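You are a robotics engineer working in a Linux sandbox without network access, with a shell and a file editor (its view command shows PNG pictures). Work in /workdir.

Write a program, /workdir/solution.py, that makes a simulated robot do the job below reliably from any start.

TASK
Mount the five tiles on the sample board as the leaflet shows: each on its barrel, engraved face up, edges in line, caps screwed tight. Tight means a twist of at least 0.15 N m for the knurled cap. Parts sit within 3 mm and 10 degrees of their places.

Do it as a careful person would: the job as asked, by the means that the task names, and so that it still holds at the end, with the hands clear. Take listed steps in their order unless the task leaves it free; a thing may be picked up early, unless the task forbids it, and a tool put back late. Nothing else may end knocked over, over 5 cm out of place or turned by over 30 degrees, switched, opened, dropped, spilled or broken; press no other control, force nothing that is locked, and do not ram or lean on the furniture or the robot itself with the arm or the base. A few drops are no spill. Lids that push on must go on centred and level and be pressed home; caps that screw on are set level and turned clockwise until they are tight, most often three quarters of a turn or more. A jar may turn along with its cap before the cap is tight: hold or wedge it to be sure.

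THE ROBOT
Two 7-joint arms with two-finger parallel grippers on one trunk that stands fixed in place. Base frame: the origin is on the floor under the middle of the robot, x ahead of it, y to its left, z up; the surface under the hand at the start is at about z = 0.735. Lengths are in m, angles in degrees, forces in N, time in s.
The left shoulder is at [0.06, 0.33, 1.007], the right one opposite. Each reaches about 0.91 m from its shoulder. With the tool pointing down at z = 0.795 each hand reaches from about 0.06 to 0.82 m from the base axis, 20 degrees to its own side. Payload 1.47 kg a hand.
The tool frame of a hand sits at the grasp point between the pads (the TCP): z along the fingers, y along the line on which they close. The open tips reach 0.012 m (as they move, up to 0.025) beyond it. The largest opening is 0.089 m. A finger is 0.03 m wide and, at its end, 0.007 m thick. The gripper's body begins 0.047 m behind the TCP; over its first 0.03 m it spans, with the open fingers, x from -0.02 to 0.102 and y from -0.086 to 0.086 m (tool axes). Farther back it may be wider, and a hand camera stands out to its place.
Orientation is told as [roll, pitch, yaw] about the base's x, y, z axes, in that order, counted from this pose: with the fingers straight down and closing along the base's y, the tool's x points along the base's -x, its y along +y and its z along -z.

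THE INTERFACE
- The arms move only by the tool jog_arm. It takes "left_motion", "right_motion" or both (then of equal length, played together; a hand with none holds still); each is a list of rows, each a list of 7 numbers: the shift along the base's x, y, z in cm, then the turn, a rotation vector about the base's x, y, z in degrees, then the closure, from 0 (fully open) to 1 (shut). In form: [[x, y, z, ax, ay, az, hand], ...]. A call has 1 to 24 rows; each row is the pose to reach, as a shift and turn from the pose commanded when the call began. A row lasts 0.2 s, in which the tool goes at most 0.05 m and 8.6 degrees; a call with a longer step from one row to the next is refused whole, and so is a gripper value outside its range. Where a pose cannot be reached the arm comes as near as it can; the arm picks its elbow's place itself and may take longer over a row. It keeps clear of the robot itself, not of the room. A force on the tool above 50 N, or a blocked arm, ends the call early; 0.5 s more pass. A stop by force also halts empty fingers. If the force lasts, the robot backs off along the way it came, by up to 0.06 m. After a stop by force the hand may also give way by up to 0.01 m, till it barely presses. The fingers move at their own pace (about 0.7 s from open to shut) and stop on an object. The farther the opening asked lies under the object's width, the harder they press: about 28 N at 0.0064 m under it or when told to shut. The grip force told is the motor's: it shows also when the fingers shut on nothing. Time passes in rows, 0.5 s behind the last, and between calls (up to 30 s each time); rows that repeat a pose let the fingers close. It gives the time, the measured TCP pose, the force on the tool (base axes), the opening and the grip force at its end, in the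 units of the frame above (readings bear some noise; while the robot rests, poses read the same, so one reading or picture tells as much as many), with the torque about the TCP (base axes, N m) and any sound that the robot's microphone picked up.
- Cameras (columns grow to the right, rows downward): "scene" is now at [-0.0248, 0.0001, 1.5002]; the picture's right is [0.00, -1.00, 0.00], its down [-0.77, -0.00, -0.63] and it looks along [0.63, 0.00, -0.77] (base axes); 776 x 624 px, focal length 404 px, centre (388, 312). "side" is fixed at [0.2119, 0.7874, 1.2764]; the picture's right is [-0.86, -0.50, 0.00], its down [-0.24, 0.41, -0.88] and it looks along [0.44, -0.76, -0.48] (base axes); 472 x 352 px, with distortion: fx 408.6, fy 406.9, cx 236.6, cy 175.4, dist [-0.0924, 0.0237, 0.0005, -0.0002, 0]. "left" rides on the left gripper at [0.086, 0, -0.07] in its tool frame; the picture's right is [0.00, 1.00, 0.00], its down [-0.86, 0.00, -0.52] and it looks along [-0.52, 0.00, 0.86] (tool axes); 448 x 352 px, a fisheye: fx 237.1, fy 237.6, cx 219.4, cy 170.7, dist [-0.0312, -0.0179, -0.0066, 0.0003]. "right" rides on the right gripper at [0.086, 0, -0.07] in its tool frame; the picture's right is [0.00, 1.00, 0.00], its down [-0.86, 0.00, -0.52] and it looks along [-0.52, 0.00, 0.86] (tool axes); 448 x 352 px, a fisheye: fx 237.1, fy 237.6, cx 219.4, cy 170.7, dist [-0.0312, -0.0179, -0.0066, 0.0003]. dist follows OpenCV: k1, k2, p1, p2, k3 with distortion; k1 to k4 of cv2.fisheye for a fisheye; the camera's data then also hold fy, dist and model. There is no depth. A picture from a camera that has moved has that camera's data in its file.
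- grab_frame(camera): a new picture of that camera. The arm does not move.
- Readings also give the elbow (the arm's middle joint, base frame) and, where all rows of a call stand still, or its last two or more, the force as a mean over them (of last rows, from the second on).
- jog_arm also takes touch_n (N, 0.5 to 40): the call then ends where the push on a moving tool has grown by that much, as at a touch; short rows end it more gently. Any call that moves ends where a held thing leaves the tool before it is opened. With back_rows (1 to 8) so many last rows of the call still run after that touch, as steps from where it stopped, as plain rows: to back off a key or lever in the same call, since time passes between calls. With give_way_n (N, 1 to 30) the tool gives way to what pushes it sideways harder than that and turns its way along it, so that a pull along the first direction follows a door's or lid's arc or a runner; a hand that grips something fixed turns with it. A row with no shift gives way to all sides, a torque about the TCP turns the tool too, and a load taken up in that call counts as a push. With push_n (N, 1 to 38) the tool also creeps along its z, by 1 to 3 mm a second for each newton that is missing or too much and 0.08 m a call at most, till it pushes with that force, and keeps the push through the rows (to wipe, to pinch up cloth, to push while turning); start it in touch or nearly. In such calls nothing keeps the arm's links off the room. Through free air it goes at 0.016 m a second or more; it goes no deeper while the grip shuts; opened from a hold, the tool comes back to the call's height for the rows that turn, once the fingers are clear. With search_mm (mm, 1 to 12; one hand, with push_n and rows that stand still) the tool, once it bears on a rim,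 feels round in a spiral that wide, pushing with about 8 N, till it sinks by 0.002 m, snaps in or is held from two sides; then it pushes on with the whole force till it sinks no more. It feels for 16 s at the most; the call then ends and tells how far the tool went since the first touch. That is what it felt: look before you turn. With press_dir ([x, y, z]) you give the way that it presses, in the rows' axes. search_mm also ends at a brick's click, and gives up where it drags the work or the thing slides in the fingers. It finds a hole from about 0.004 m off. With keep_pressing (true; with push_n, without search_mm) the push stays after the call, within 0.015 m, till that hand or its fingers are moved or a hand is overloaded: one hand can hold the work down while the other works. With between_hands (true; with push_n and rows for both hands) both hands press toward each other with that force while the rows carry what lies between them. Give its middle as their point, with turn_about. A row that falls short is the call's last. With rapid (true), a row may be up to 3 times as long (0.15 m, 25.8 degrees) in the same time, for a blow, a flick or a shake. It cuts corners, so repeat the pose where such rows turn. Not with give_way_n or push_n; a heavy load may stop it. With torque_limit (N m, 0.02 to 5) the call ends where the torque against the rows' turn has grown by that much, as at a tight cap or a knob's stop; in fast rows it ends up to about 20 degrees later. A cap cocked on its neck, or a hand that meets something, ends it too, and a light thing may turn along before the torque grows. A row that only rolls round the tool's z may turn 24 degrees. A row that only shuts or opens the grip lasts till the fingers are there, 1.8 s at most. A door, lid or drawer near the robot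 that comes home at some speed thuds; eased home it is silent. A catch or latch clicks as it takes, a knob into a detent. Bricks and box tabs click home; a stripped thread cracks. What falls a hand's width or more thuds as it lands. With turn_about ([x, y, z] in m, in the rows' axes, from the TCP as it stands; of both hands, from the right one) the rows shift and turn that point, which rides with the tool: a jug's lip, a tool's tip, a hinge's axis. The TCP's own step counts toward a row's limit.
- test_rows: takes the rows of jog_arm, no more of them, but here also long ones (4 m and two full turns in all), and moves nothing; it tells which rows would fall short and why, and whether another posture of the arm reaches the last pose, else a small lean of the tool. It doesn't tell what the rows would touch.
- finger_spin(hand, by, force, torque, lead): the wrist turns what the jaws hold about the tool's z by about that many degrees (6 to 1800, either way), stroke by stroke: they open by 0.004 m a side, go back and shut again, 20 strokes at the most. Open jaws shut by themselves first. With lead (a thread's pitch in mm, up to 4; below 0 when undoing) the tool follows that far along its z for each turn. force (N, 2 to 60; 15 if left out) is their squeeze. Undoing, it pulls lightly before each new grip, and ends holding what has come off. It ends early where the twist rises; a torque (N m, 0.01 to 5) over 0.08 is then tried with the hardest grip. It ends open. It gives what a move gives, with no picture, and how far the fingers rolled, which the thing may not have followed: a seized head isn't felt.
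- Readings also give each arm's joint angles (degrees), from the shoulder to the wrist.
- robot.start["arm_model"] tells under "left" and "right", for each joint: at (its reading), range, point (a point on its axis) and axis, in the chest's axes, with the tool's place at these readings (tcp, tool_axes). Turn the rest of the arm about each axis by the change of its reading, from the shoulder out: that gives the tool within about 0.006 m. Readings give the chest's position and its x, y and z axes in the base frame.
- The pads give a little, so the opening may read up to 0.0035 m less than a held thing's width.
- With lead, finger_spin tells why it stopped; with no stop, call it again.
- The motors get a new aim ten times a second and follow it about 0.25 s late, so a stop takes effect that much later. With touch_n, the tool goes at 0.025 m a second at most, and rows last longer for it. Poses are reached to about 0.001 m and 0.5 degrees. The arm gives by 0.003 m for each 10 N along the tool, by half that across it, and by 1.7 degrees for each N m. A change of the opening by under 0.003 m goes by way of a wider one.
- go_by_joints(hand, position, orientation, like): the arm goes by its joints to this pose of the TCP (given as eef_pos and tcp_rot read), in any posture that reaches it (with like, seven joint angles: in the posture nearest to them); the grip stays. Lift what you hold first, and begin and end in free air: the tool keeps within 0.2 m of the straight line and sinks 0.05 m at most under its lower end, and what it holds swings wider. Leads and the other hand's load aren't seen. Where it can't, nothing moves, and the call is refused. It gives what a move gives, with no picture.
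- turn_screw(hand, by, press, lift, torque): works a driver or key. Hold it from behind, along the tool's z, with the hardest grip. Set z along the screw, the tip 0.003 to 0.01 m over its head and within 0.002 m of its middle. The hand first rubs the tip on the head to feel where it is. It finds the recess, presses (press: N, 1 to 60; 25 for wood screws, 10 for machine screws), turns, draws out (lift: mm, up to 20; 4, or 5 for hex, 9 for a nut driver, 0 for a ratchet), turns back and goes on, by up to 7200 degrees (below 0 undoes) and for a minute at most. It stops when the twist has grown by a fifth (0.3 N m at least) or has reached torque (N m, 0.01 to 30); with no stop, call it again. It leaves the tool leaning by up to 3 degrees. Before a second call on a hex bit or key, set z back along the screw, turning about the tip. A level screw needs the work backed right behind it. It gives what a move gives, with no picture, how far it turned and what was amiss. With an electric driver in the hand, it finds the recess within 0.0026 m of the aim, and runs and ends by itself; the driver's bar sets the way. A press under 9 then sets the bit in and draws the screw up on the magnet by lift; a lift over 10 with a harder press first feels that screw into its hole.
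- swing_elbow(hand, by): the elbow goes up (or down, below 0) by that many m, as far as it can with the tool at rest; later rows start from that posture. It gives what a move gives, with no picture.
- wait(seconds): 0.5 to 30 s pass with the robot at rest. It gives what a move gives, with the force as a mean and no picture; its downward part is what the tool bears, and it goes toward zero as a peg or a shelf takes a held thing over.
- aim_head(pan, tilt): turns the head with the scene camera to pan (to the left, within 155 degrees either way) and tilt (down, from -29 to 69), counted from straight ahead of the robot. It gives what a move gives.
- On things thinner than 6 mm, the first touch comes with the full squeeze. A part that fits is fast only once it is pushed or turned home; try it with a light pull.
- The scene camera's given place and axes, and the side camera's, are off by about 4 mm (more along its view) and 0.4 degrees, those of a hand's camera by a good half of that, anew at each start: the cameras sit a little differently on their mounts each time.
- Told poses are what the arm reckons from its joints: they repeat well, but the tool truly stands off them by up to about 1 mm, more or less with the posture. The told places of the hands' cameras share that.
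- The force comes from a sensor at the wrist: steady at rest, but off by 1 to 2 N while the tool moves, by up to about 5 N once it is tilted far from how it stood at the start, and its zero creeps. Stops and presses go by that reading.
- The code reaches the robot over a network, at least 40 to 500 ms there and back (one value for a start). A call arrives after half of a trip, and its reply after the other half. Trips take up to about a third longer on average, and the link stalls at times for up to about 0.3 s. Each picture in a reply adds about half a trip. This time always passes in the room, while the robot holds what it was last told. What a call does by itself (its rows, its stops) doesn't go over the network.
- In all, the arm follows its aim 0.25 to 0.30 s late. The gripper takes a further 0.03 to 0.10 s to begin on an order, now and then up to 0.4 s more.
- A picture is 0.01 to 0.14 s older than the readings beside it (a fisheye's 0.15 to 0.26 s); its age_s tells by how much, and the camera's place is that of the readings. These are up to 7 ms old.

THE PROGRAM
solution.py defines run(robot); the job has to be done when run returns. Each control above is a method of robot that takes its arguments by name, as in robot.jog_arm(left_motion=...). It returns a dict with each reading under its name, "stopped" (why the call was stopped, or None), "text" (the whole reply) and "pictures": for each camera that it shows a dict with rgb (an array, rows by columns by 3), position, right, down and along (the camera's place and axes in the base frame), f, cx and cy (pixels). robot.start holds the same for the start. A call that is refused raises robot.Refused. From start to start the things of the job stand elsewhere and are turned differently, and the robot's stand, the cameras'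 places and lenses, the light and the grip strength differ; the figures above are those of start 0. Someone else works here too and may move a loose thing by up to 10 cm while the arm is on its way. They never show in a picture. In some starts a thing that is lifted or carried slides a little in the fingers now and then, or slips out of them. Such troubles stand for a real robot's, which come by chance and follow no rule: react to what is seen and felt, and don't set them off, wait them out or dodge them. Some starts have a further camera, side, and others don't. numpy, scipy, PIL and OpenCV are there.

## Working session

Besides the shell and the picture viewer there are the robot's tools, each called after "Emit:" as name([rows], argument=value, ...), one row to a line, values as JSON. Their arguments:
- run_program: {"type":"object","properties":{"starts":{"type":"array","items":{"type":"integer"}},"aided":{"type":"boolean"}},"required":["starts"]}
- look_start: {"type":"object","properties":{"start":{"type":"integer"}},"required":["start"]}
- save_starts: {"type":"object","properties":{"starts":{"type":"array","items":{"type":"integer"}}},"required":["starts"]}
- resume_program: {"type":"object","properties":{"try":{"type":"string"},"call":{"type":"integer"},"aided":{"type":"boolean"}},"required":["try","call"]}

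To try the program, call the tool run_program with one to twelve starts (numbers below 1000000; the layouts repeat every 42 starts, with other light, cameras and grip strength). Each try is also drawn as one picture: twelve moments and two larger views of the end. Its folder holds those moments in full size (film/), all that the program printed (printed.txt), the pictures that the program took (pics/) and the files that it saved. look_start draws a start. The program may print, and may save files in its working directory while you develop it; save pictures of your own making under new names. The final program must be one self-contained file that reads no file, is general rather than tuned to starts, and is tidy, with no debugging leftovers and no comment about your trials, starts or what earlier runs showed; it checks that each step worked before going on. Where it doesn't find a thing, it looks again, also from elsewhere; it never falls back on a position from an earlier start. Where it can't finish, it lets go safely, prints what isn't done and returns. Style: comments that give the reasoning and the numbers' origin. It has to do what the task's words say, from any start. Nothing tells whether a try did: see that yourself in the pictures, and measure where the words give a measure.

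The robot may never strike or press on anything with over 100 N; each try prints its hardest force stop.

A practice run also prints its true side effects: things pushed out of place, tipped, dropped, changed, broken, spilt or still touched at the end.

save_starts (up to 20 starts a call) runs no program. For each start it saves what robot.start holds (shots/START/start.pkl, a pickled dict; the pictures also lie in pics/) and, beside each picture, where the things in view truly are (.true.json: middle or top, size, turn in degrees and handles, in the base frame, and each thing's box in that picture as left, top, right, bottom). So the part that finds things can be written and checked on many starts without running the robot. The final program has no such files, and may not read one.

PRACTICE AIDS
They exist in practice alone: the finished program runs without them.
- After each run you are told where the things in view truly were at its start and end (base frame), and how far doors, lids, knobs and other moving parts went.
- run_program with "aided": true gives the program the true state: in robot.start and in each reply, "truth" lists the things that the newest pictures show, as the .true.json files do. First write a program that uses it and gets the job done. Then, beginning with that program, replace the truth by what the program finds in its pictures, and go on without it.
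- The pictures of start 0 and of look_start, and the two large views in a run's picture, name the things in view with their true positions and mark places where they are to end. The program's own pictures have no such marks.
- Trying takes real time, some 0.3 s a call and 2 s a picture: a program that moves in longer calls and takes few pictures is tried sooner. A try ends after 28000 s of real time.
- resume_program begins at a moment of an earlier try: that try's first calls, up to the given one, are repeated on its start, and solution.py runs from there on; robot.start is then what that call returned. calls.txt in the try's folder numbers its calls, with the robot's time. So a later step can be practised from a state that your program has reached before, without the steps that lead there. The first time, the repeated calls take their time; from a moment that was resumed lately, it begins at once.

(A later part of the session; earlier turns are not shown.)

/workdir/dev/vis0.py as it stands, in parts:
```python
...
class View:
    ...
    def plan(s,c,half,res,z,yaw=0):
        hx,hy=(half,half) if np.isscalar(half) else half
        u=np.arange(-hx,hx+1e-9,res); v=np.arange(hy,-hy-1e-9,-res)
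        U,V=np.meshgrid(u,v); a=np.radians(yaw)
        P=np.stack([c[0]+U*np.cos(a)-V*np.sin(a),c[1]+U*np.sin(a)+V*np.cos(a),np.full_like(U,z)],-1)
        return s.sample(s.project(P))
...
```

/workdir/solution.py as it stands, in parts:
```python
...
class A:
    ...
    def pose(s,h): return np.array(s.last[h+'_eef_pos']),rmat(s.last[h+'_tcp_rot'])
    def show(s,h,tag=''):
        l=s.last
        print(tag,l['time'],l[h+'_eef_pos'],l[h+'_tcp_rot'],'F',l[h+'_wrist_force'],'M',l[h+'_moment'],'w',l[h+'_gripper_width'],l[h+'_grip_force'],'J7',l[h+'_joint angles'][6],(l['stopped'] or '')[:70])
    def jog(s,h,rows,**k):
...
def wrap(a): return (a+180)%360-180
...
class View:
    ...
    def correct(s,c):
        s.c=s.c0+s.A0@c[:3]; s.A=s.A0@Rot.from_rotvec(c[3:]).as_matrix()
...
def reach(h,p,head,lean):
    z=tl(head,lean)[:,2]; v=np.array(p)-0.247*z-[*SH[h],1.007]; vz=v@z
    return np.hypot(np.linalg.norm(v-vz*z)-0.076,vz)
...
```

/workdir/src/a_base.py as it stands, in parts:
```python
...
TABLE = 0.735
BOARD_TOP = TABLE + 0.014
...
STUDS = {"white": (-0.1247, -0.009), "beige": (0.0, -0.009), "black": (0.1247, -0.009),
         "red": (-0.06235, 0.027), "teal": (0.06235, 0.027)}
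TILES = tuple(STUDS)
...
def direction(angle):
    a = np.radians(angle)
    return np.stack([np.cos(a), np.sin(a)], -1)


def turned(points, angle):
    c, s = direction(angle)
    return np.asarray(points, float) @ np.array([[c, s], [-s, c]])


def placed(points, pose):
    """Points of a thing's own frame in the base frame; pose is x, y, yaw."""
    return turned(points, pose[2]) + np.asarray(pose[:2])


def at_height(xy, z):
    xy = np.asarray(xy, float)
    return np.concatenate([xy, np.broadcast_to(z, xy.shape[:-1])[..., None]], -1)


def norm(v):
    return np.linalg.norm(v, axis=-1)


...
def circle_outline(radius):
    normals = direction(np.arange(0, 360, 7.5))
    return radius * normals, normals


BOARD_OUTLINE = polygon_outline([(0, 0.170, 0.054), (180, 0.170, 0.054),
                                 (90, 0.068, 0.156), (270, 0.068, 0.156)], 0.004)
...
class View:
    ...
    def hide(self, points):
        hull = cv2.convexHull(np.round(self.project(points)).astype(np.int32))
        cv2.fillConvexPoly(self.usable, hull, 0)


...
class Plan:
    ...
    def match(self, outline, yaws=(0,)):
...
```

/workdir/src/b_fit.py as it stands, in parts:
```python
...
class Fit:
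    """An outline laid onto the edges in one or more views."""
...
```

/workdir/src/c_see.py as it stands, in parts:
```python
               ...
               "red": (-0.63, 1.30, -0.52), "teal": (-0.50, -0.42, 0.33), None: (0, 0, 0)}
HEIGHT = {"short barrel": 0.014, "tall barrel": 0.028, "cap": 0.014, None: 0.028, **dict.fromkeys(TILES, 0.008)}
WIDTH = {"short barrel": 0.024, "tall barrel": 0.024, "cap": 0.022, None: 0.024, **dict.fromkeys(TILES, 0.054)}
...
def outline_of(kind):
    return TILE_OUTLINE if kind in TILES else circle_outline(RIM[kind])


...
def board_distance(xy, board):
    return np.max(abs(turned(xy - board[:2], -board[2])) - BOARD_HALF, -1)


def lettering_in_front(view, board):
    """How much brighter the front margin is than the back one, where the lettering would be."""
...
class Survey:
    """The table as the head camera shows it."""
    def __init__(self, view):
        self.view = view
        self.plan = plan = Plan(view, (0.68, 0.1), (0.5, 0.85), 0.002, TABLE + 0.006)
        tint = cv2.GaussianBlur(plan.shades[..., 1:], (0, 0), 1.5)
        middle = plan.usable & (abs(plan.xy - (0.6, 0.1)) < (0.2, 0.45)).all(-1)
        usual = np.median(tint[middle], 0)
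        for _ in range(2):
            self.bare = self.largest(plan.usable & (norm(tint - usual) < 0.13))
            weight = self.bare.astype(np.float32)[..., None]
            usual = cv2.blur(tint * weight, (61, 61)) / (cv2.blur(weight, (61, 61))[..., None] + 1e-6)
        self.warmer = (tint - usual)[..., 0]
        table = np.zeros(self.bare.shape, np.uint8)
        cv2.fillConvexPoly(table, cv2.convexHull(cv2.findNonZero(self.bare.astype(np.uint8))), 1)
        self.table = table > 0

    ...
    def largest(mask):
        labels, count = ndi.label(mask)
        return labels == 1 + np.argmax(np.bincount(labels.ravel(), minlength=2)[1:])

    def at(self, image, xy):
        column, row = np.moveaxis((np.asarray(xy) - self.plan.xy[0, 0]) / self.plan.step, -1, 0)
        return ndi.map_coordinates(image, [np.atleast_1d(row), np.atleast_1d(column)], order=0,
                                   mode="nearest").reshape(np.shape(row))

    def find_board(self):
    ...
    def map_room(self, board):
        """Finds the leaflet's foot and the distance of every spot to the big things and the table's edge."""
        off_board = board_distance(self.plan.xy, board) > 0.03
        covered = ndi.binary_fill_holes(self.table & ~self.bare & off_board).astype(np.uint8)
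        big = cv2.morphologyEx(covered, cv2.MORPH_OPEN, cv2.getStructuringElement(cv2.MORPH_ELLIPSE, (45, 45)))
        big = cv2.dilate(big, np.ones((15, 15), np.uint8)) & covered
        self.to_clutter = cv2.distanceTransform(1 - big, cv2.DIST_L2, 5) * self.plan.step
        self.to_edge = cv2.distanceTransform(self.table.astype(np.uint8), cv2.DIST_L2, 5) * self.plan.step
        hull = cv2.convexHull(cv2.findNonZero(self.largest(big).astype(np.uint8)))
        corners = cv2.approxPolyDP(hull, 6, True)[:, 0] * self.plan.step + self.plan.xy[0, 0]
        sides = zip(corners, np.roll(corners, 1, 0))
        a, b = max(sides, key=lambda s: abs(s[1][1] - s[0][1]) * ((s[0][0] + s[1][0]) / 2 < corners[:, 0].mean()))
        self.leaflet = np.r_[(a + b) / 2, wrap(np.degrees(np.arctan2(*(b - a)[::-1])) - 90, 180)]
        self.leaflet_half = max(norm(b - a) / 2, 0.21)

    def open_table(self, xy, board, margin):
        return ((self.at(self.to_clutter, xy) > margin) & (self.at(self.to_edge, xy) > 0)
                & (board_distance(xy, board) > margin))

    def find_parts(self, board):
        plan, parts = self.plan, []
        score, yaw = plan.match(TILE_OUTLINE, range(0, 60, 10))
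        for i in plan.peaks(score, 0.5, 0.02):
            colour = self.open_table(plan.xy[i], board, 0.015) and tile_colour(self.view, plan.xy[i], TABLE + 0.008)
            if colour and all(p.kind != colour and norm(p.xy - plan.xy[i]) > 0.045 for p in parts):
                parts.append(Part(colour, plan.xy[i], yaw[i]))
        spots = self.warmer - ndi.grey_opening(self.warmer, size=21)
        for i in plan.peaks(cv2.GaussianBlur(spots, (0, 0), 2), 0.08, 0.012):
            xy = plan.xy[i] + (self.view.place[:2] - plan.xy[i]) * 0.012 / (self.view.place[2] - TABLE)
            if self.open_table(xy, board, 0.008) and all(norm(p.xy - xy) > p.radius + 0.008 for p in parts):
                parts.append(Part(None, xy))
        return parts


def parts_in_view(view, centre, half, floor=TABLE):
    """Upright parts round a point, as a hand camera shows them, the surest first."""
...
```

View /workdir/v/m.png

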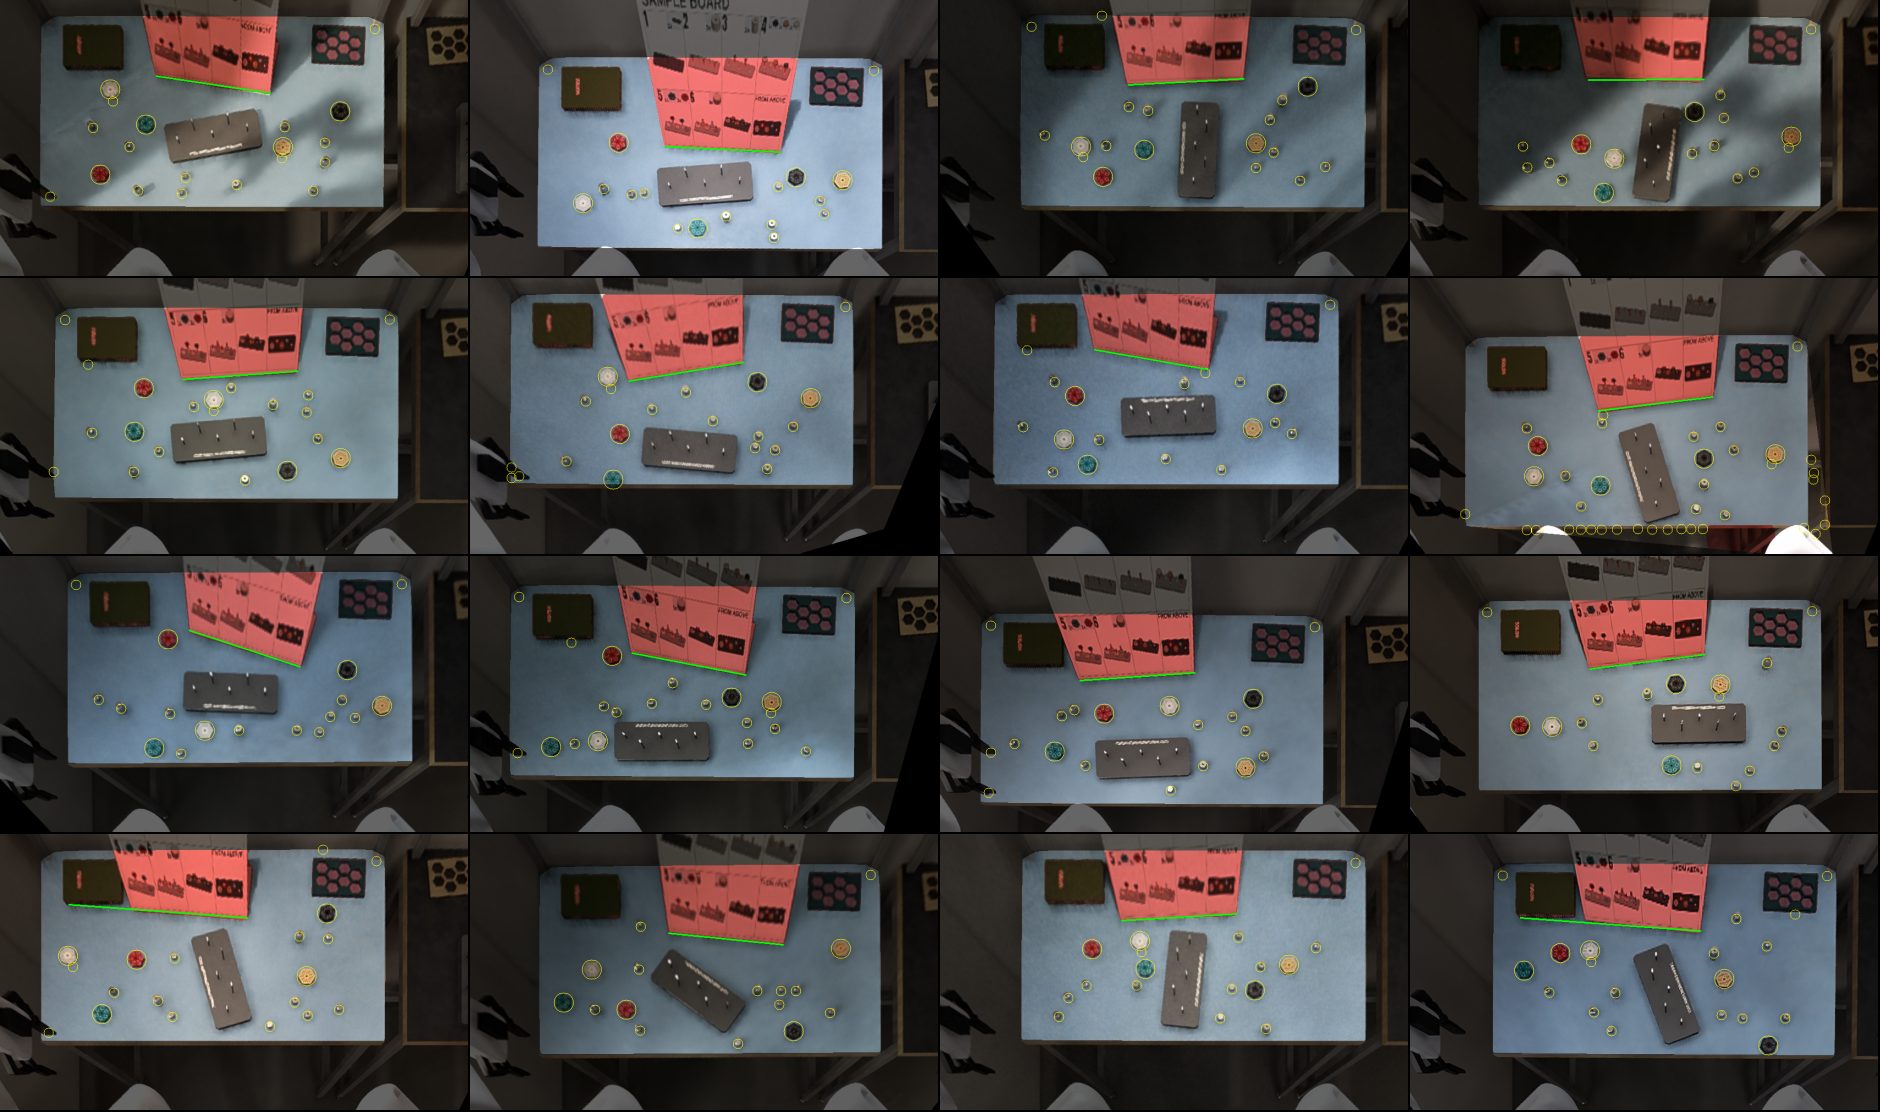

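```bash
cd /workdir && python3 - <<'E'
s=open('src/c_see.py').read()
s=s.replace("Plan(view, (0.68, 0.1), (0.5, 0.85), 0.002, TABLE + 0.006)","Plan(view, (0.70, 0.1), (0.46, 0.85), 0.002, TABLE + 0.006)")
s=s.replace("""            self.bare = self.largest(plan.usable & (norm(tint - usual) < 0.13))
""","""            alike = plan.usable & (norm(tint - usual) < 0.13) & (plan.rgb.min(-1) < 235)
            self.bare = self.largest(ndi.binary_opening(alike, iterations=2))
""")
s=s.replace("self.warmer = (tint - usual)[..., 0]","self.warmer, self.greener = np.moveaxis(tint - np.where(usual == 0, np.median(tint[middle], 0), usual), -1, 0)")
s=s.replace("""        hull = cv2.convexHull(cv2.findNonZero(self.largest(big).astype(np.uint8)))
""","""        paper = ndi.binary_opening((big > 0) & (self.greener < 0.08), iterations=5)
        hull = cv2.convexHull(cv2.findNonZero(self.largest(paper).astype(np.uint8)))
""")
s=s.replace("""            xy = plan.xy[i] + (self.view.place[:2] - plan.xy[i]) * 0.012 / (self.view.place[2] - TABLE)
            if self.open_table(xy, board, 0.008) and all(norm(p.xy - xy) > p.radius + 0.008 for p in parts):
""","""            xy = plan.xy[i] + (self.view.place[:2] - plan.xy[i]) * 0.008 / (self.view.place[2] - TABLE)
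            alone = max(self.at(self.bare, plan.xy[i] + circle_outline(r)[0]).mean() for r in (0.02, 0.026)) > 0.5
            if alone and self.open_table(xy, board, 0.008) and all(
                    norm(p.xy - plan.xy[i]) > p.radius + 0.004 and norm(p.xy - xy) > 0.02 for p in parts):
""")
open('src/c_see.py','w').write(s)
E
python3 dev/t9.py | sed 's/let.*\] n/ n/'
```

```text
1 [ -0.001   0.    359.929]  n 15 max 14 extra [(None, array([0.469, 0.772])), (None, array([ 1.082, -0.413]))] leaf [ 0.871  0.182 -9.172] 0.21 0.179 1.1
3 [  0.002   0.011 360.507]  n 15 max 14 extra [(None, array([ 0.93, -0.52])), (None, array([0.934, 0.671]))] leaf [ 0.64   0.028 -1.668] 0.21 0.13 1.1
4 [0.009 0.003 0.559]  n 15 max 17 extra [(None, array([1.09 , 0.621]))] leaf [0.883 0.055 3.013] 0.21 0.077 1.1
9 [  0.001  -0.004 360.141]  n 15 max 18 extra [(None, array([ 1.08 , -0.511]))] leaf [0.891 0.092 0.278] 0.21 0.117 1.1
47 [  0.002   0.007 360.35 ]  n 15 max 14 extra [(None, array([ 1.035, -0.469])), (None, array([1.033, 0.718]))] leaf [0.823 0.081 3.132] 0.21 0.038 1.1
48 [ -0.002   0.003 360.058]  n 15 max 16 extra [(None, array([0.463, 0.776]))] leaf [ 0.843  0.163 10.231] 0.21 0.071 1.1
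50 [0.012 0.014 0.119]  n 15 max 15 extra [] leaf [  0.882   0.185 -10.356] 0.21 0.072 1.1
54 [  0.006   0.003 360.163]  n 15 max 11 extra [(None, array([ 0.938, -0.461]))] leaf [0.718 0.051 7.752] 0.21 0.032 1.1
57 [  0.      0.01  359.533]  n 15 max 13 extra [(None, array([ 1.085, -0.513])), (None, array([1.081, 0.677]))] leaf [  0.844   0.062 -18.263] 0.211 0.296 1.1
59 [ 0.001 -0.01   0.428]  n 15 max 15 extra [(None, array([0.467, 0.782])), (None, array([ 1.033, -0.419])), (None, array([0.87 , 0.584]))] leaf [  0.786   0.161 -11.592] 0.21 0.083 1.1
61 [-0.008  0.     0.502]  n 15 max 14 extra [(None, array([0.469, 0.77 ])), (None, array([0.322, 0.778])), (None, array([ 0.928, -0.413]))] leaf [0.744 0.233 4.42 ] 0.21 0.114 1.1
63 [-0.005 -0.001 -0.461]  n 15 max 18 extra [(None, array([ 0.985, -0.514])), (None, array([0.981, 0.673]))] leaf [0.792 0.098 6.47 ] 0.21 0.089 1.1
67 [  0.015  -0.    359.561]  n 15 max 17 extra [(None, array([0.461, 0.778])), (None, array([ 1.088, -0.419]))] leaf [ 0.889  0.257 -3.042] 0.21 0.158 1.1
69 [ 0.003 -0.002 -0.177]  n 15 max 12 extra [(None, array([ 1.037, -0.509]))] leaf [ 0.803  0.024 -6.92 ] 0.21 0.165 1.1
70 [  0.001  -0.004 360.097]  n 15 max 13 extra [(None, array([ 1.082, -0.564]))] leaf [0.874 0.089 2.325] 0.21 0.073 1.1
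73 [-0.002  0.009  0.3  ]  n 15 max 14 extra [(None, array([ 1.033, -0.57 ])), (None, array([1.035, 0.617]))] leaf [ 0.846  0.099 -5.018] 0.21 0.111 1.1
```

```bash
cd /workdir && python3 - <<'E'
s=open('src/c_see.py').read()
s=s.replace("* 0.008 / (self.view.place[2] - TABLE)","* 0.012 / (self.view.place[2] - TABLE)")
s=s.replace("if alone and self.open_table(xy, board, 0.008) and all(","if alone and self.to_edge[i] > 0.015 and self.open_table(plan.xy[i], board, 0.006) and all(")
open('src/c_see.py','w').write(s)
E
python3 dev/t9.py | sed 's/let.*\] n/ n/; s/leaf.*//'
cat > src/d_arm.py <<'E'


SHOULDER = {"left": np.array([0.06, 0.33, 1.007]), "right": np.array([0.06, -0.33, 1.007])}
WIDEST = 0.0887
UP = np.array([0.0, 0.0, 1.0])
TRAVEL = 0.836
AIM = 0.865


class Setback(Exception):
    """A step went wrong in a way that calls for looking again and another attempt."""


def tool_axes(heading, lean):
    """Heading is the way the camera side points; a lean lifts that side and points the fingers outward."""
    return Rotation.from_euler("yz", [-lean, heading], degrees=True).as_matrix() @ np.diag([1.0, -1.0, -1.0])


def tip_length(width):
    """How far the fingertips reach beyond the TCP: the fingers swing on 55 mm links."""
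    return np.sqrt(0.055 ** 2 - (width / 2 - 0.0089) ** 2) - 0.030


def grip_offset(kind, heading, lean):
    """From the middle of a part's underside to the TCP that holds it."""
    back = 0.008 * min(lean / 15, 1)
    height = 0.002 + (0.015 - back) * np.sin(np.radians(lean))
    return height * UP - tool_axes(heading, lean) @ (-back, 0, tip_length(WIDTH[kind]))


def hand_points(width):
    """Corners of the fingers, the gripper's body and the camera, in the tool frame."""
    tip, half = tip_length(width), width / 2
    rows = [(x, half + out, tip - up) for x in (-0.015, 0, 0.015)
            for out, up in ((0, 0), (0.007, 0), (0.012, 0.015), (0.022, 0.04))]
    rows += [(x, half + 0.042, -0.047) for x in (-0.02, 0.02)]
    rows += [(0.105, 0.025, -0.047), (0.115, 0.025, -0.09), (-0.05, 0.05, -0.11), (0.05, 0.06, -0.11)]
    return np.array([(x, side * y, z) for x, y, z in rows for side in (-1, 1)])


class Arm:
    def __init__(self, robot, side):
        self.robot, self.side, self.shoulder = robot, side, SHOULDER[side]
        self.reply = robot.start
        self.closure = 0.0
        self.camera_fix = np.zeros(6)
        self.parked = False
        self.held = None

    def read(self, name):
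        return np.array(self.reply[f"{self.side}_{name}"], float)

    @property
    def position(self):
        return self.read("eef_pos")

    @property
    def axes(self):
        return Rotation.from_euler("xyz", self.read("tcp_rot"), degrees=True).as_matrix() @ tool_axes(180, 0)

    @property
    def heading(self):
        return np.degrees(np.arctan2(self.axes[0, 1], -self.axes[1, 1]))

    @property
    def lean(self):
        return np.degrees(np.arcsin(self.axes[2, 0]))

    @property
    def width(self):
        return float(self.read("gripper_width"))

    def bearing(self, point):
        return np.degrees(np.arctan2(point[1] - self.shoulder[1], point[0] - self.shoulder[0]))

    def reaches(self, position, heading, lean):
        z = tool_axes(heading, lean)[:, 2]
        wrist = position - 0.247 * z - self.shoulder
        along = wrist @ z
        return np.hypot(norm(wrist - along * z) - 0.076, along) <= 0.640

    def jog(self, rows, **options):
        """Rows of a shift in m and a turn in degrees; returns why the call was stopped, if it was."""
        rows = [[*(100 * np.array(row[:3], float)).tolist(), *map(float, row[3:]), self.closure] for row in rows]
        self.reply = self.robot.jog_arm(**{f"{self.side}_motion": rows}, **options)
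        self.parked = False
        note(self, 'jog', len(rows), options)  #DBG
        return self.reply["stopped"]

    def glide(self, position, heading=None, lean=None, step=0.045, rest=0, **options):
        start, heading0, lean0 = self.position, self.heading, self.lean
        heading, lean = heading0 if heading is None else heading, lean0 if lean is None else lean
        bearing0, bearing = self.bearing(start), self.bearing(position)
        turn = wrap(heading - bearing) - wrap(heading0 - bearing0) + bearing - bearing0
        count = int(max(norm(position - start) / step, np.hypot(turn, lean - lean0) / 7.8)) + 1
        shares = np.r_[np.arange(1, count + 1) / count, np.ones(rest)]
        for first in range(0, len(shares), 22):
            here, axes = self.position, self.axes
            rows = [[*(start + t * (position - start) - here), *Rotation.from_matrix(
                tool_axes(heading0 + t * turn, lean0 + t * (lean - lean0)) @ axes.T).as_rotvec(degrees=True)]
                for t in shares[first:first + 22]]
            if self.jog(rows, **options):
                break
        return self.reply["stopped"]

    def go(self, position, heading=None, lean=None, rest=0):
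        """A move through free air, which has to arrive."""
        for _ in range(2):
            if self.glide(position, heading, lean, rest=rest):
                raise Setback(f"the {self.side} arm was stopped: {self.reply['stopped']}")
            if norm(self.position - position) < 0.003:
                return
        raise Setback(f"the {self.side} arm fell short")

    def rise(self, z=TRAVEL):
        if self.position[2] < z - 0.003:
            self.go(np.r_[self.position[:2], z])

    def touch_down(self, position, force, step=0.005):
        """A slow move that ends at a touch; returns whether there was one."""
        return bool(self.glide(position, step=step, touch_n=force))

    def set_opening(self, width):
        self.closure = float(np.clip(1 - width / WIDEST, 0, 1))

    def grip(self, width):
        self.set_opening(width)
        self.jog([np.zeros(6)])

    def park(self):
        if self.parked:
            return
        sign = np.sign(self.shoulder[1])
        self.rise()
        self.go(np.r_[self.position[:2] - 0.08 * direction(self.bearing(self.position)), max(self.position[2], 0.93)])
        self.reply = self.robot.go_by_joints(hand=self.side, position=[0.25, 0.52 * sign, 1.0],
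                                             orientation=[0, 0, -90 * sign], like=[-45, -35, 0, 140, 0, 75, 45])
        note(self, 'park')  #DBG
        self.parked = True

    def view(self):
        """A picture of the hand's camera, with the fingers blanked out."""
        view = View(self.robot.grab_frame(camera=self.side)["pictures"][self.side], self.camera_fix)
        half, tip = self.width / 2, tip_length(self.width)
        for side in (-1, 1):
            corners = [(x, side * (half + out), z) for x in (-0.017, 0.017)
                       for out, z in ((0, tip + 0.002), (0.013, tip + 0.002), (0, -0.05), (0.04, -0.05))]
            view.hide(self.position + np.array(corners) @ self.axes.T)
        return view
E
cat > src/e_job.py <<'E'


FRONT, BACK = TILES[:3], TILES[3:]
STEPS = ([("short barrel", stud) for stud in FRONT] + [("tall barrel", stud) for stud in BACK]
         + [(stud, stud) for stud in TILES] + [("cap", stud) for stud in TILES])
TIGHT = 0.15
PITCH = 0.001


def seat_height(kind, stud):
    """The height of a part's underside once it is mounted."""
    barrel = HEIGHT["short barrel" if stud in FRONT else "tall barrel"]
    return BOARD_TOP + (barrel + 0.008 if kind == "cap" else barrel if kind in TILES else 0)


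def tip_height(stud):
    return seat_height("cap", stud) + 0.007


class Job:
    def __init__(self, robot):
        self.robot = robot
        self.arms = [Arm(robot, "right"), Arm(robot, "left")]
        self.board = self.survey = None
        self.parts = []
        self.done = []

    # ---- looking

    def head_view(self):
        for arm in self.arms:
            arm.park()
        return View(self.robot.grab_frame(camera="scene")["pictures"]["scene"])

    def take_stock(self, calibrate=False):
        for pan, tilt in ((None, None), (8, 52), (-5, 45), (20, 58)):
            if pan is not None:
                self.robot.aim_head(pan=pan, tilt=tilt)
            view = self.head_view()
            self.board = Survey(view).find_board()
            if self.board is not None:
                break
        else:
            raise Setback("the board is not to be seen")
        for arm in self.arms if calibrate else [self.nearest_arm(self.board)]:
            self.measure_board(arm)
        Fit([view], BOARD_OUTLINE, self.board, BOARD_TOP, (0.025, 0.008, 0.004),
            (0, 0, 0, 0, 0, 0.004, 0.004, 0.008, 0.007, 0.007, 0.007), True)
        self.survey = Survey(view)
        self.survey.map_room(self.board)
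        self.parts = [p for p in self.survey.find_parts(self.board) if self.nearest_lean(p) is not None]
        dbg('stock', self.board, self.survey.leaflet, [(p.kind, p.xy) for p in self.parts])  #DBG

    def nearest_arm(self, point):
        return min(self.arms, key=lambda arm: norm(point[:2] - arm.shoulder[:2]))

    def use(self, arm):
        for other in self.arms:
            if other is not arm:
                other.park()

    def board_view(self, arm):
        view = arm.view()
        for kind, stud in self.done:
            if kind in TILES:
                rim = self.stud(stud) + circle_outline(0.033)[0]
                view.hide(np.vstack([at_height(rim, seat_height(kind, stud) + z) for z in (0, 0.008)]))
        return view

    def measure_board(self, arm):
        self.use(arm)
        arm.set_opening(WIDEST)
        bearing = arm.bearing(self.board)
        distance = min(norm(self.board[:2] - arm.shoulder[:2]), 0.66)
        views = []
        for swing in (-80, 0, 80) if arm.side == "right" else (80, 0, -80):
            spot = arm.shoulder[:2] + distance * direction(bearing) - 0.04 * direction(bearing + swing)
            arm.go(at_height(spot, 0.88), bearing + swing, 0, rest=1)
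            views.append(self.board_view(arm))
        start = self.board
        for view in views:
            view.correct(np.zeros(6))
        plan = Plan(views[1], start[:2], 0.23, 0.002, BOARD_TOP)
        score, yaw = plan.match(BOARD_OUTLINE, start[2] + np.arange(-3, 3.1, 1.5))
        i = np.unravel_index(np.argmax(np.where(norm(plan.xy - start[:2]) < 0.04, score, -1)), score.shape)
        fit = Fit(views, BOARD_OUTLINE, [*plan.xy[i], yaw[i]], BOARD_TOP, (0.012, 0.005, 0.002),
                  (0.02, 0.02, 5, 0.0002, 0, 0.003, 0.003, 0.005, 0.005, 0.005, 0.005), True)
        dbg('calib', arm.side, fit.pose, fit.fix * 1e3, fit.seen, fit.agree)  #DBG
        if fit.agree < 0.7 or fit.seen < 80:
            raise Setback("the board is not where the head camera showed it")
        arm.camera_fix = fit.fix
        self.board = fit.pose + (0, 0, 180 * (sum(lettering_in_front(view, fit.pose) for view in views) < 0))

    def track_board(self, view):
        fit = Fit([view], BOARD_OUTLINE, self.board, BOARD_TOP, (0.008, 0.004, 0.002),
                  (0.004, 0.004, 2, 0.0002, 0.0005), True)
        dbg('track', (fit.pose - self.board) * (1e3, 1e3, 1), 'raised', fit.raised * 1e3, fit.seen, fit.agree, fit.doubt * 1e3)  #DBG
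        if fit.agree < 0.7 or fit.seen < 30:
            self.survey = None
            raise Setback("the board has moved")
        self.board = fit.pose

    def stud(self, name):
        return placed(STUDS[name], self.board)

    def look_at(self, arm, part):
        """Brings the list of parts up to date round the hand; returns the part that lies where `part` should."""
        view = arm.view()
        seen = [p for p in parts_in_view(view, part.xy, 0.12) if self.survey.open_table(p.xy, self.board, 0.005)]
        nearest = min(seen, key=lambda p: norm(p.xy - part.xy), default=None)
        found = nearest if nearest and norm(nearest.xy - part.xy) < 0.028 else None
        self.parts.remove(part)
        for new in seen:
            old = [p for p in self.parts if norm(p.xy - new.xy) < 0.02 or p.kind == new.kind and p.kind in TILES]
            new.sure = new is found
            if new.sure or not any(p.sure and norm(p.xy - new.xy) < 0.008 for p in old):
                self.parts = [p for p in self.parts if p not in old] + [new]
        dbg('look', part.kind, part.xy, '->', found and (found.kind, (found.xy - part.xy) * 1e3), [(p.kind, p.xy) for p in seen if p is not found])  #DBG
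        return found

    # ---- planning

    def leaflet_gap(self, points):
        behind, beside = np.moveaxis(turned(points[..., :2] - self.survey.leaflet[:2], -self.survey.leaflet[2]), -1, 0)
        return np.maximum(0.4 * (points[..., 2] - TABLE) - behind, abs(beside) - self.survey.leaflet_half - 0.01)

    def clearance(self, points, part):
        xy, z = points[..., :2], points[..., 2]
        solids = [(norm(xy - p.xy) - p.radius, TABLE + HEIGHT[p.kind]) for p in self.parts if p is not part]
        solids += [(norm(xy - self.stud(name)) - 0.031, tip_height(name) + 0.011) for name in STUDS]
        solids += [(board_distance(xy, self.board), BOARD_TOP), (self.survey.at(self.survey.to_clutter, xy), TABLE + 0.03)]
        return min(self.leaflet_gap(points).min(), *(np.maximum(gap, z - top).min() for gap, top in solids))

    @staticmethod
    def within_reach(arm, kind, xy, heading, lean):
        offset = grip_offset(kind, heading, lean)
        return all(arm.reaches(np.r_[xy + offset[:2], z], heading, lean) for z in (TABLE + offset[2], TRAVEL + 0.005))

    def lean_for(self, arm, kind, xy, swing=0):
        """The least lean with which the arm reaches a spot, turned by `swing` from its bearing."""
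        return next((lean for lean in range(0, 46, 3)
                     if self.within_reach(arm, kind, xy, arm.bearing(xy) + swing, lean)), None)

    def nearest_lean(self, part):
        return self.lean_for(self.nearest_arm(part.xy), part.kind, part.xy)

    def best_grip(self, arm, part, leans):
        """The heading and lean that keep the hand best clear of other things; None if out of reach."""
        bearing = arm.bearing(part.xy)
        swings = wrap(part.yaw + np.arange(0, 360, 60) - bearing) if part.kind in TILES else np.arange(-130, 131, 10)
        hand = hand_points(WIDTH[part.kind] + 0.012)
        options = []
        for swing in swings[abs(swings) <= 135]:
            heading = bearing + swing
            usable = [lean for lean in leans if self.within_reach(arm, part.kind, part.xy, heading, lean)]
            for lean in usable[:9:4]:
                tcp = at_height(part.xy, TABLE) + grip_offset(part.kind, heading, lean)
                gap = self.clearance(tcp + hand @ tool_axes(heading, lean).T, part)
                options.append((min(gap, 0.010) - 2e-5 * abs(swing) - 2e-4 * lean, gap, heading, lean))
        return max(options, default=(None,) * 4)[1:]

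    def mounting_leans(self, kind, stud):
        """The arms that serve a stud with the least lean, and that lean."""
        swing = 60 if kind == "cap" else 32
        leans = {arm: self.lean_for(arm, kind, self.stud(stud), swing) for arm in self.arms}
        least = min((lean for lean in leans.values() if lean is not None), default=None)
        if least is None:
            raise Setback("the stud is out of reach")
        return [arm for arm in self.arms if leans[arm] == least], least

    def free_spot(self, part, giver, giver_lean, takers, taker_lean, goal):
        """A bare spot on the table that both the giving and a taking arm reach."""
        spots = np.mgrid[0.3:0.8:0.015, -0.4:0.6:0.015].reshape(2, -1).T
        room = np.min([board_distance(spots, self.board), self.survey.at(self.survey.to_clutter, spots) - 0.06,
                       self.survey.at(self.survey.to_edge, spots) + 0.01]
                      + [norm(spots - p.xy) - p.radius for p in self.parts if p is not part], 0)
        merit = np.minimum(room - part.radius, 0.05) - 0.03 * (norm(spots - part.xy) + norm(spots - goal))
        for i in np.argsort(-merit):
            xy = spots[i]
            if room[i] > part.radius + 0.012 and self.within_reach(giver, part.kind, xy, giver.bearing(xy), giver_lean) and any(
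                    self.within_reach(arm, part.kind, xy + 0.01 * direction(arm.bearing(xy)), arm.bearing(xy) + 32, taker_lean)
                    for arm in takers):
                return xy
        raise Setback("no free spot on the table")

    # ---- handling

    def inspect(self, arm, part, leans=range(0, 46, 3)):
        """Hovers over a part, ready to grip it, and looks at it."""
        gap, heading, lean = self.best_grip(arm, part, leans)
        if gap is None:
            self.parts.remove(part)
            return None
        self.use(arm)
        arm.rise()
        arm.set_opening(WIDTH[part.kind] + 0.012)
        arm.go(at_height(part.xy + grip_offset(part.kind, heading, lean)[:2], TRAVEL), heading, lean, rest=1)
        return self.look_at(arm, part)

    def pick(self, arm, part, leans):
        kind = part.kind
        for _ in range(4):
            expected, part = part, self.inspect(arm, part, leans)
            if part is None or part.kind != kind:
                return None
            gap, heading, lean = self.best_grip(arm, part, leans)
            if gap is None:
                return None
            if norm(part.xy - expected.xy) < 0.008 and abs(wrap(heading - arm.heading)) < 12 and abs(lean - arm.lean) < 4:
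                break
        base = at_height(part.xy, TABLE)
        tcp = base + grip_offset(kind, heading, lean)
        dbg('pick', arm.side, kind, 'gap', gap, 'swing', wrap(heading - arm.bearing(part.xy)), 'lean', lean)  #DBG
        arm.go(tcp + 0.05 * UP, heading, lean)
        if arm.touch_down(tcp, 5) and arm.position[2] > tcp[2] + 0.002:
            raise Setback(f"the fingers met something beside the {kind}")
        arm.grip(0)
        if not WIDTH[kind] - 0.004 < arm.width < WIDTH[kind] + 0.002:
            raise Setback(f"the fingers did not close on the {kind}")
        arm.held = part
        arm.offset = (base - arm.position) @ arm.axes * (1, 0, 1)
        self.parts.remove(part)
        self.held_shift(arm, arm.view())  #DBG
        arm.rise()
        return lean

    def held_shift(self, arm, view):
        """How far the top of the held part appears from where it was gripped; None if it is not recognised."""
        kind = arm.held.kind
        top = arm.position + arm.axes @ arm.offset + HEIGHT[kind] * UP
        plan = Plan(view, top[:2], 0.05, 0.0007, top[2])
        score, _ = plan.match(outline_of(kind), [arm.heading])
        i = np.unravel_index(np.argmax(np.where(norm(plan.xy - top[:2]) < 0.015, score, -1)), score.shape)
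        fit = Fit([view], outline_of(kind), [*plan.xy[i], arm.heading], top[2], (0.0015, 0.001),
                  (0.003, 0.003, 2 * (kind in TILES), 0.0004))
        shift = turned(fit.pose[:2] - top[:2], -arm.heading)
        dbg('held', kind, 'offset', arm.offset * 1e3, 'shift', shift * 1e3, 'score', score[i], 'agree', fit.agree, fit.seen, 'grown', fit.grown * 1e3, 'w', arm.width)  #DBG
        return shift if score[i] > 0.4 else None

    def put_down(self, arm, xy, lean):
        part, heading = arm.held, arm.bearing(xy)
        tcp = at_height(xy, TABLE) - tool_axes(heading, lean) @ arm.offset
        arm.go(np.r_[tcp[:2], TRAVEL], heading, lean)
        arm.go(tcp + 0.015 * UP)
        arm.touch_down(tcp - 0.003 * UP, 3, step=0.003)
        part.xy, part.yaw = xy, heading
        self.parts.append(part)
        self.release(arm)

    @staticmethod
    def release(arm):
        arm.grip(WIDTH[arm.held.kind] + 0.012)
        arm.held = None
        arm.rise()

    def fetch(self, kind, stud):
        """Ends with a part of this kind in a hand that can mount it; returns that arm and its lean."""
        takers, lean = self.mounting_leans(kind, stud)
        goal = self.stud(stud)
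        for _ in range(30):
            options = []
            for part in self.parts:
                if part.kind == kind or (kind not in TILES and part.kind not in TILES and not part.sure):
                    gaps = {arm: self.best_grip(arm, part, [lean])[0] for arm in takers}
                    direct = [arm for arm, gap in gaps.items() if gap is not None and gap > 0.002]
                    arm = min(direct, key=lambda a: a.parked) if direct else self.nearest_arm(part.xy)
                    cost = 3 * (part.kind != kind) + (not direct) + 0.3 * arm.parked + norm(part.xy - goal)
                    options.append((cost, part, arm, bool(direct)))
            if not options:
                break
            _, part, arm, direct = min(options, key=lambda o: o[0])
            if part.kind != kind:
                self.inspect(arm, part)
                continue
            used = self.pick(arm, part, [lean] if direct else range(0, 46, 3))
            if used is not None and direct:
                return arm, lean
            if used is not None:
                self.put_down(arm, self.free_spot(arm.held, arm, used, takers, lean, goal), used)
        self.survey = None
        raise Setback(f"no {kind} is to be seen")

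    def hand_fits(self, arm, kind, stud, heading, lean):
        tcp = at_height(self.stud(stud), seat_height(kind, stud)) + grip_offset(kind, heading, lean)
        points = tcp + hand_points(WIDTH[kind] + 0.012) @ tool_axes(heading, lean).T
        return self.within_reach(arm, kind, self.stud(stud), heading, lean) and self.leaflet_gap(points).min() > 0.01

    def set_on(self, arm, stud, lean):
        """Lowers the held part onto its stud."""
        kind, bearing = arm.held.kind, arm.bearing(self.stud(stud))
        swings = wrap(self.board[2] + np.arange(0, 360, 60 if kind in TILES else 10) - bearing)
        swings = [s for s in swings if abs(s) <= 125 and self.hand_fits(arm, kind, stud, bearing + s, lean)]
        if not swings:
            raise Setback("the hand does not fit over the stud")
        swing = min(swings, key=lambda s: abs(direction(bearing + s - self.board[2])[0]) + 0.002 * abs(s - 30 * (kind == "cap")))
        relative = bearing + swing - self.board[2]
        tip, seat = tip_height(stud), seat_height(kind, stud)
        for attempt in range(3):
            heading = self.board[2] + relative
            back = 0.03 * direction(heading) + 0.02 * direction(bearing)
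            arm.rise()
            arm.go(at_height(self.stud(stud) - back, AIM), heading, lean, rest=1)
            view = self.board_view(arm)
            shift = self.held_shift(arm, view)
            base = arm.position + arm.axes @ arm.offset
            view.hide(np.vstack([at_height(base[:2] + circle_outline(arm.held.radius + 0.003)[0], base[2] + z) for z in (0, HEIGHT[kind])]))
            self.track_board(view)
            heading = self.board[2] + relative
            offset = arm.offset.copy()
            if shift is not None and abs(shift[0]) > 0.0015:
                offset += at_height(turned([shift[0], 0], arm.heading), 0) @ arm.axes

            def tcp(z):
                return at_height(self.stud(stud), z) - tool_axes(heading, lean) @ offset

            def underside():
                return (arm.position + arm.axes @ offset)[2]

            arm.go(tcp(tip + 0.016), heading, lean)
            arm.glide(tcp(tip + 0.004), heading, lean, step=0.006)
            dbg('hover error', (arm.position - tcp(tip + 0.004)) * 1e3)  #DBG
            arm.touch_down(tcp(tip - 0.006), 3, step=0.0015)
            dbg('INSERT', kind, stud, attempt, 'sink', (tip - underside()) * 1e3, 'err', (arm.position - tcp(tip))[:2] * 1e3, arm.read('wrist_force'))  #DBG
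            if underside() > tip - 0.0018:
                arm.jog([np.zeros(6)] * 3, push_n=5, search_mm=4, press_dir=[0, 0, -1])
                dbg('SEARCH sink', (tip - underside()) * 1e3, 'err', (arm.position - tcp(tip))[:2] * 1e3, arm.reply['text'][-300:])  #DBG
            if kind == "cap":
                if underside() < tip - 0.0018:
                    arm.offset = offset
                    return
            elif underside() < tip - 0.003:
                for force in (3, 6):
                    if underside() > seat + 0.0015:
                        arm.touch_down(arm.position + (seat - 0.002 - underside()) * UP, force, step=0.004)
                dbg('SEAT', kind, stud, (underside() - seat) * 1e3)  #DBG
                if underside() < seat + 0.003:
                    return
        raise Setback(f"the {kind} does not go onto its stud")

    def screw(self, arm, stud, lean):
        """Turns the held cap clockwise, stroke by stroke, until it is tight."""
        bearing = arm.bearing(self.stud(stud))
        now = wrap(arm.heading - bearing)
        low = high = now
        while low > -140 and self.hand_fits(arm, "cap", stud, bearing + low - 5, lean):
            low -= 5
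        while high < 140 and self.hand_fits(arm, "cap", stud, bearing + high + 5, lean):
            high += 5
        step = 24 if lean == 0 else 8
        axis = (arm.position + arm.axes @ arm.offset)[:2]
        total, zero, peak = 0, arm.read("moment")[2], 0

        def roll(angle, sink, step=step, **options):
            count = int(np.ceil(abs(angle) / step))
            if lean:
                options["turn_about"] = [*(axis - arm.position[:2]).tolist(), 0.0]
            return arm.jog([[0, 0, -sink * t, 0, 0, angle * t] for t in np.arange(1, min(count, 24) + 1) / count], **options)

        def twist():
            lever = at_height(arm.position[:2] - axis, 0)
            return arm.read("moment")[2] + np.cross(lever, arm.read("wrist_force"))[2] - zero

        for _ in range(120):
            now = wrap(arm.heading - bearing)
            if now - low < 8:
                arm.grip(WIDTH["cap"] + 0.010)
                while high - wrap(arm.heading - bearing) > 4:
                    if roll(high - wrap(arm.heading - bearing), 0):
                        raise Setback("the hand was stopped while turning back")
                rise = max(0.0035 - total / 360 * PITCH, 0.001)
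                arm.go(at_height(axis, seat_height("cap", stud) + rise) + grip_offset("cap", arm.heading, lean), lean=lean)
                zero = arm.read("moment")[2]
                arm.grip(0)
                if abs(arm.width - WIDTH["cap"]) > 0.003:
                    raise Setback("the cap is not on its stud")
                continue
            if peak < 0.07:
                roll(low - now, (now - low) / 360 * PITCH, torque_limit=0.09)
            else:
                roll(-min(now - low, 7), 0)
            total += now - wrap(arm.heading - bearing)
            dbg('turn', stud, round(total), 'twist', twist(), 'z', (arm.position[2] - grip_offset('cap', 0, lean)[2] - seat_height('cap', stud)) * 1e3, arm.read('wrist_force'))  #DBG
            if twist() > TIGHT + 0.035 or (peak > TIGHT + 0.01 and twist() < peak):
                return
            peak = max(peak, twist())
            if total > 2600:
                break
        raise Setback("the cap does not get tight")

    def mount(self, kind, stud):
        if self.survey is None:
            self.take_stock(calibrate=not self.arms[1].camera_fix.any())
        arm, lean = self.fetch(kind, stud)
        self.set_on(arm, stud, lean)
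        if kind == "cap":
            self.screw(arm, stud, lean)
        self.release(arm)
        self.done.append((kind, stud))
        arm.go(at_height(self.stud(stud) - 0.03 * direction(arm.heading) - 0.02 * direction(arm.bearing(self.stud(stud))), AIM), rest=1)
        self.track_board(self.board_view(arm))

    def recover(self):
        for arm in self.arms:
            if arm.parked:
                continue
            if arm.held and arm.width < WIDTH[arm.held.kind] - 0.005:
                arm.held, self.survey = None, None
            arm.rise()
            if arm.held:
                raise RuntimeError("holding")


def run(robot):
    job = Job(robot)
    try:
        for step in STEPS:
            for attempt in range(4):
                try:
                    dbg('STEP', step, attempt)  #DBG
                    job.mount(*step)
                except Setback as why:
                    print("setback:", why)
                    job.recover()
                if step in job.done:
                    break
            else:
                break
    except Exception:
        import traceback; traceback.print_exc(file=__import__('sys').stdout)  #DBG
    for arm in job.arms:
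        arm.park()
    robot.grab_frame(camera="scene")  #DBG
    print("done", len(job.done), "of", len(STEPS))
    print(' ' * 4000)  #DBG
E
cat > src/z_dbg.py <<'E'


_T = [0.0]
def _f(x):
    if isinstance(x, (float, np.floating)): return '%.3f' % x
    if isinstance(x, np.ndarray): return '[' + ' '.join(('%.4f' if abs(x).max() < 1.2 else '%.2f') % v for v in x.ravel()) + ']'
    if isinstance(x, (list, tuple)): return '(' + ', '.join(_f(v) for v in x) + ')'
    return str(x)
def dbg(*a): print('%.1f' % _T[0], *[_f(x) for x in a])
def note(arm, *a):
    r = arm.reply; _T[0] = r['time']
    print('   . %.1f' % r['time'], arm.side[0], *a, _f(arm.position), 'h%.0f l%.1f' % (arm.heading, arm.lean), 'w%.4f' % arm.width, 'F', r[arm.side + '_wrist_force'], 'Mz', r[arm.side + '_moment'][2], 'J7', r[arm.side + '_joint angles'][6], r['stopped'] or '')
E
cat > build.sh <<'E'
cd /workdir; cat src/[a-e]_*.py src/z_dbg.py > solution.py; python3 -m py_compile solution.py
E
sh build.sh
```

```text
1 [ -0.001   0.    359.929]  n 15 max 11 extra [(None, array([0.466, 0.768]))] 
3 [  0.002   0.011 360.507]  n 15 max 11 extra [] 
4 [0.009 0.003 0.559]  n 15 max 13 extra [] 
9 [  0.001  -0.004 360.141]  n 15 max 14 extra [] 
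47 [  0.002   0.007 360.35 ]  n 15 max 10 extra [] 
48 [ -0.002   0.003 360.058]  n 15 max 12 extra [(None, array([0.46 , 0.772]))] 
50 [0.012 0.014 0.119]  n 15 max 11 extra [] 
54 [  0.006   0.003 360.163]  n 15 max 9 extra [] 
57 [  0.      0.01  359.533]  n 15 max 9 extra [] 
59 [ 0.001 -0.01   0.428]  n 15 max 10 extra [(None, array([0.464, 0.778]))] 
61 [-0.008  0.     0.502]  n 15 max 10 extra [(None, array([0.466, 0.766])), (None, array([0.32 , 0.774]))] 
63 [-0.005 -0.001 -0.461]  n 15 max 14 extra [] 
67 [  0.015  -0.    359.561]  n 15 max 13 extra [(None, array([0.458, 0.774]))] 
69 [ 0.003 -0.002 -0.177]  n 15 max 10 extra [] 
70 [  0.001  -0.004 360.097]  n 15 max 9 extra [] 
73 [-0.002  0.009  0.3  ]  n 15 max 10 extra [] 
```

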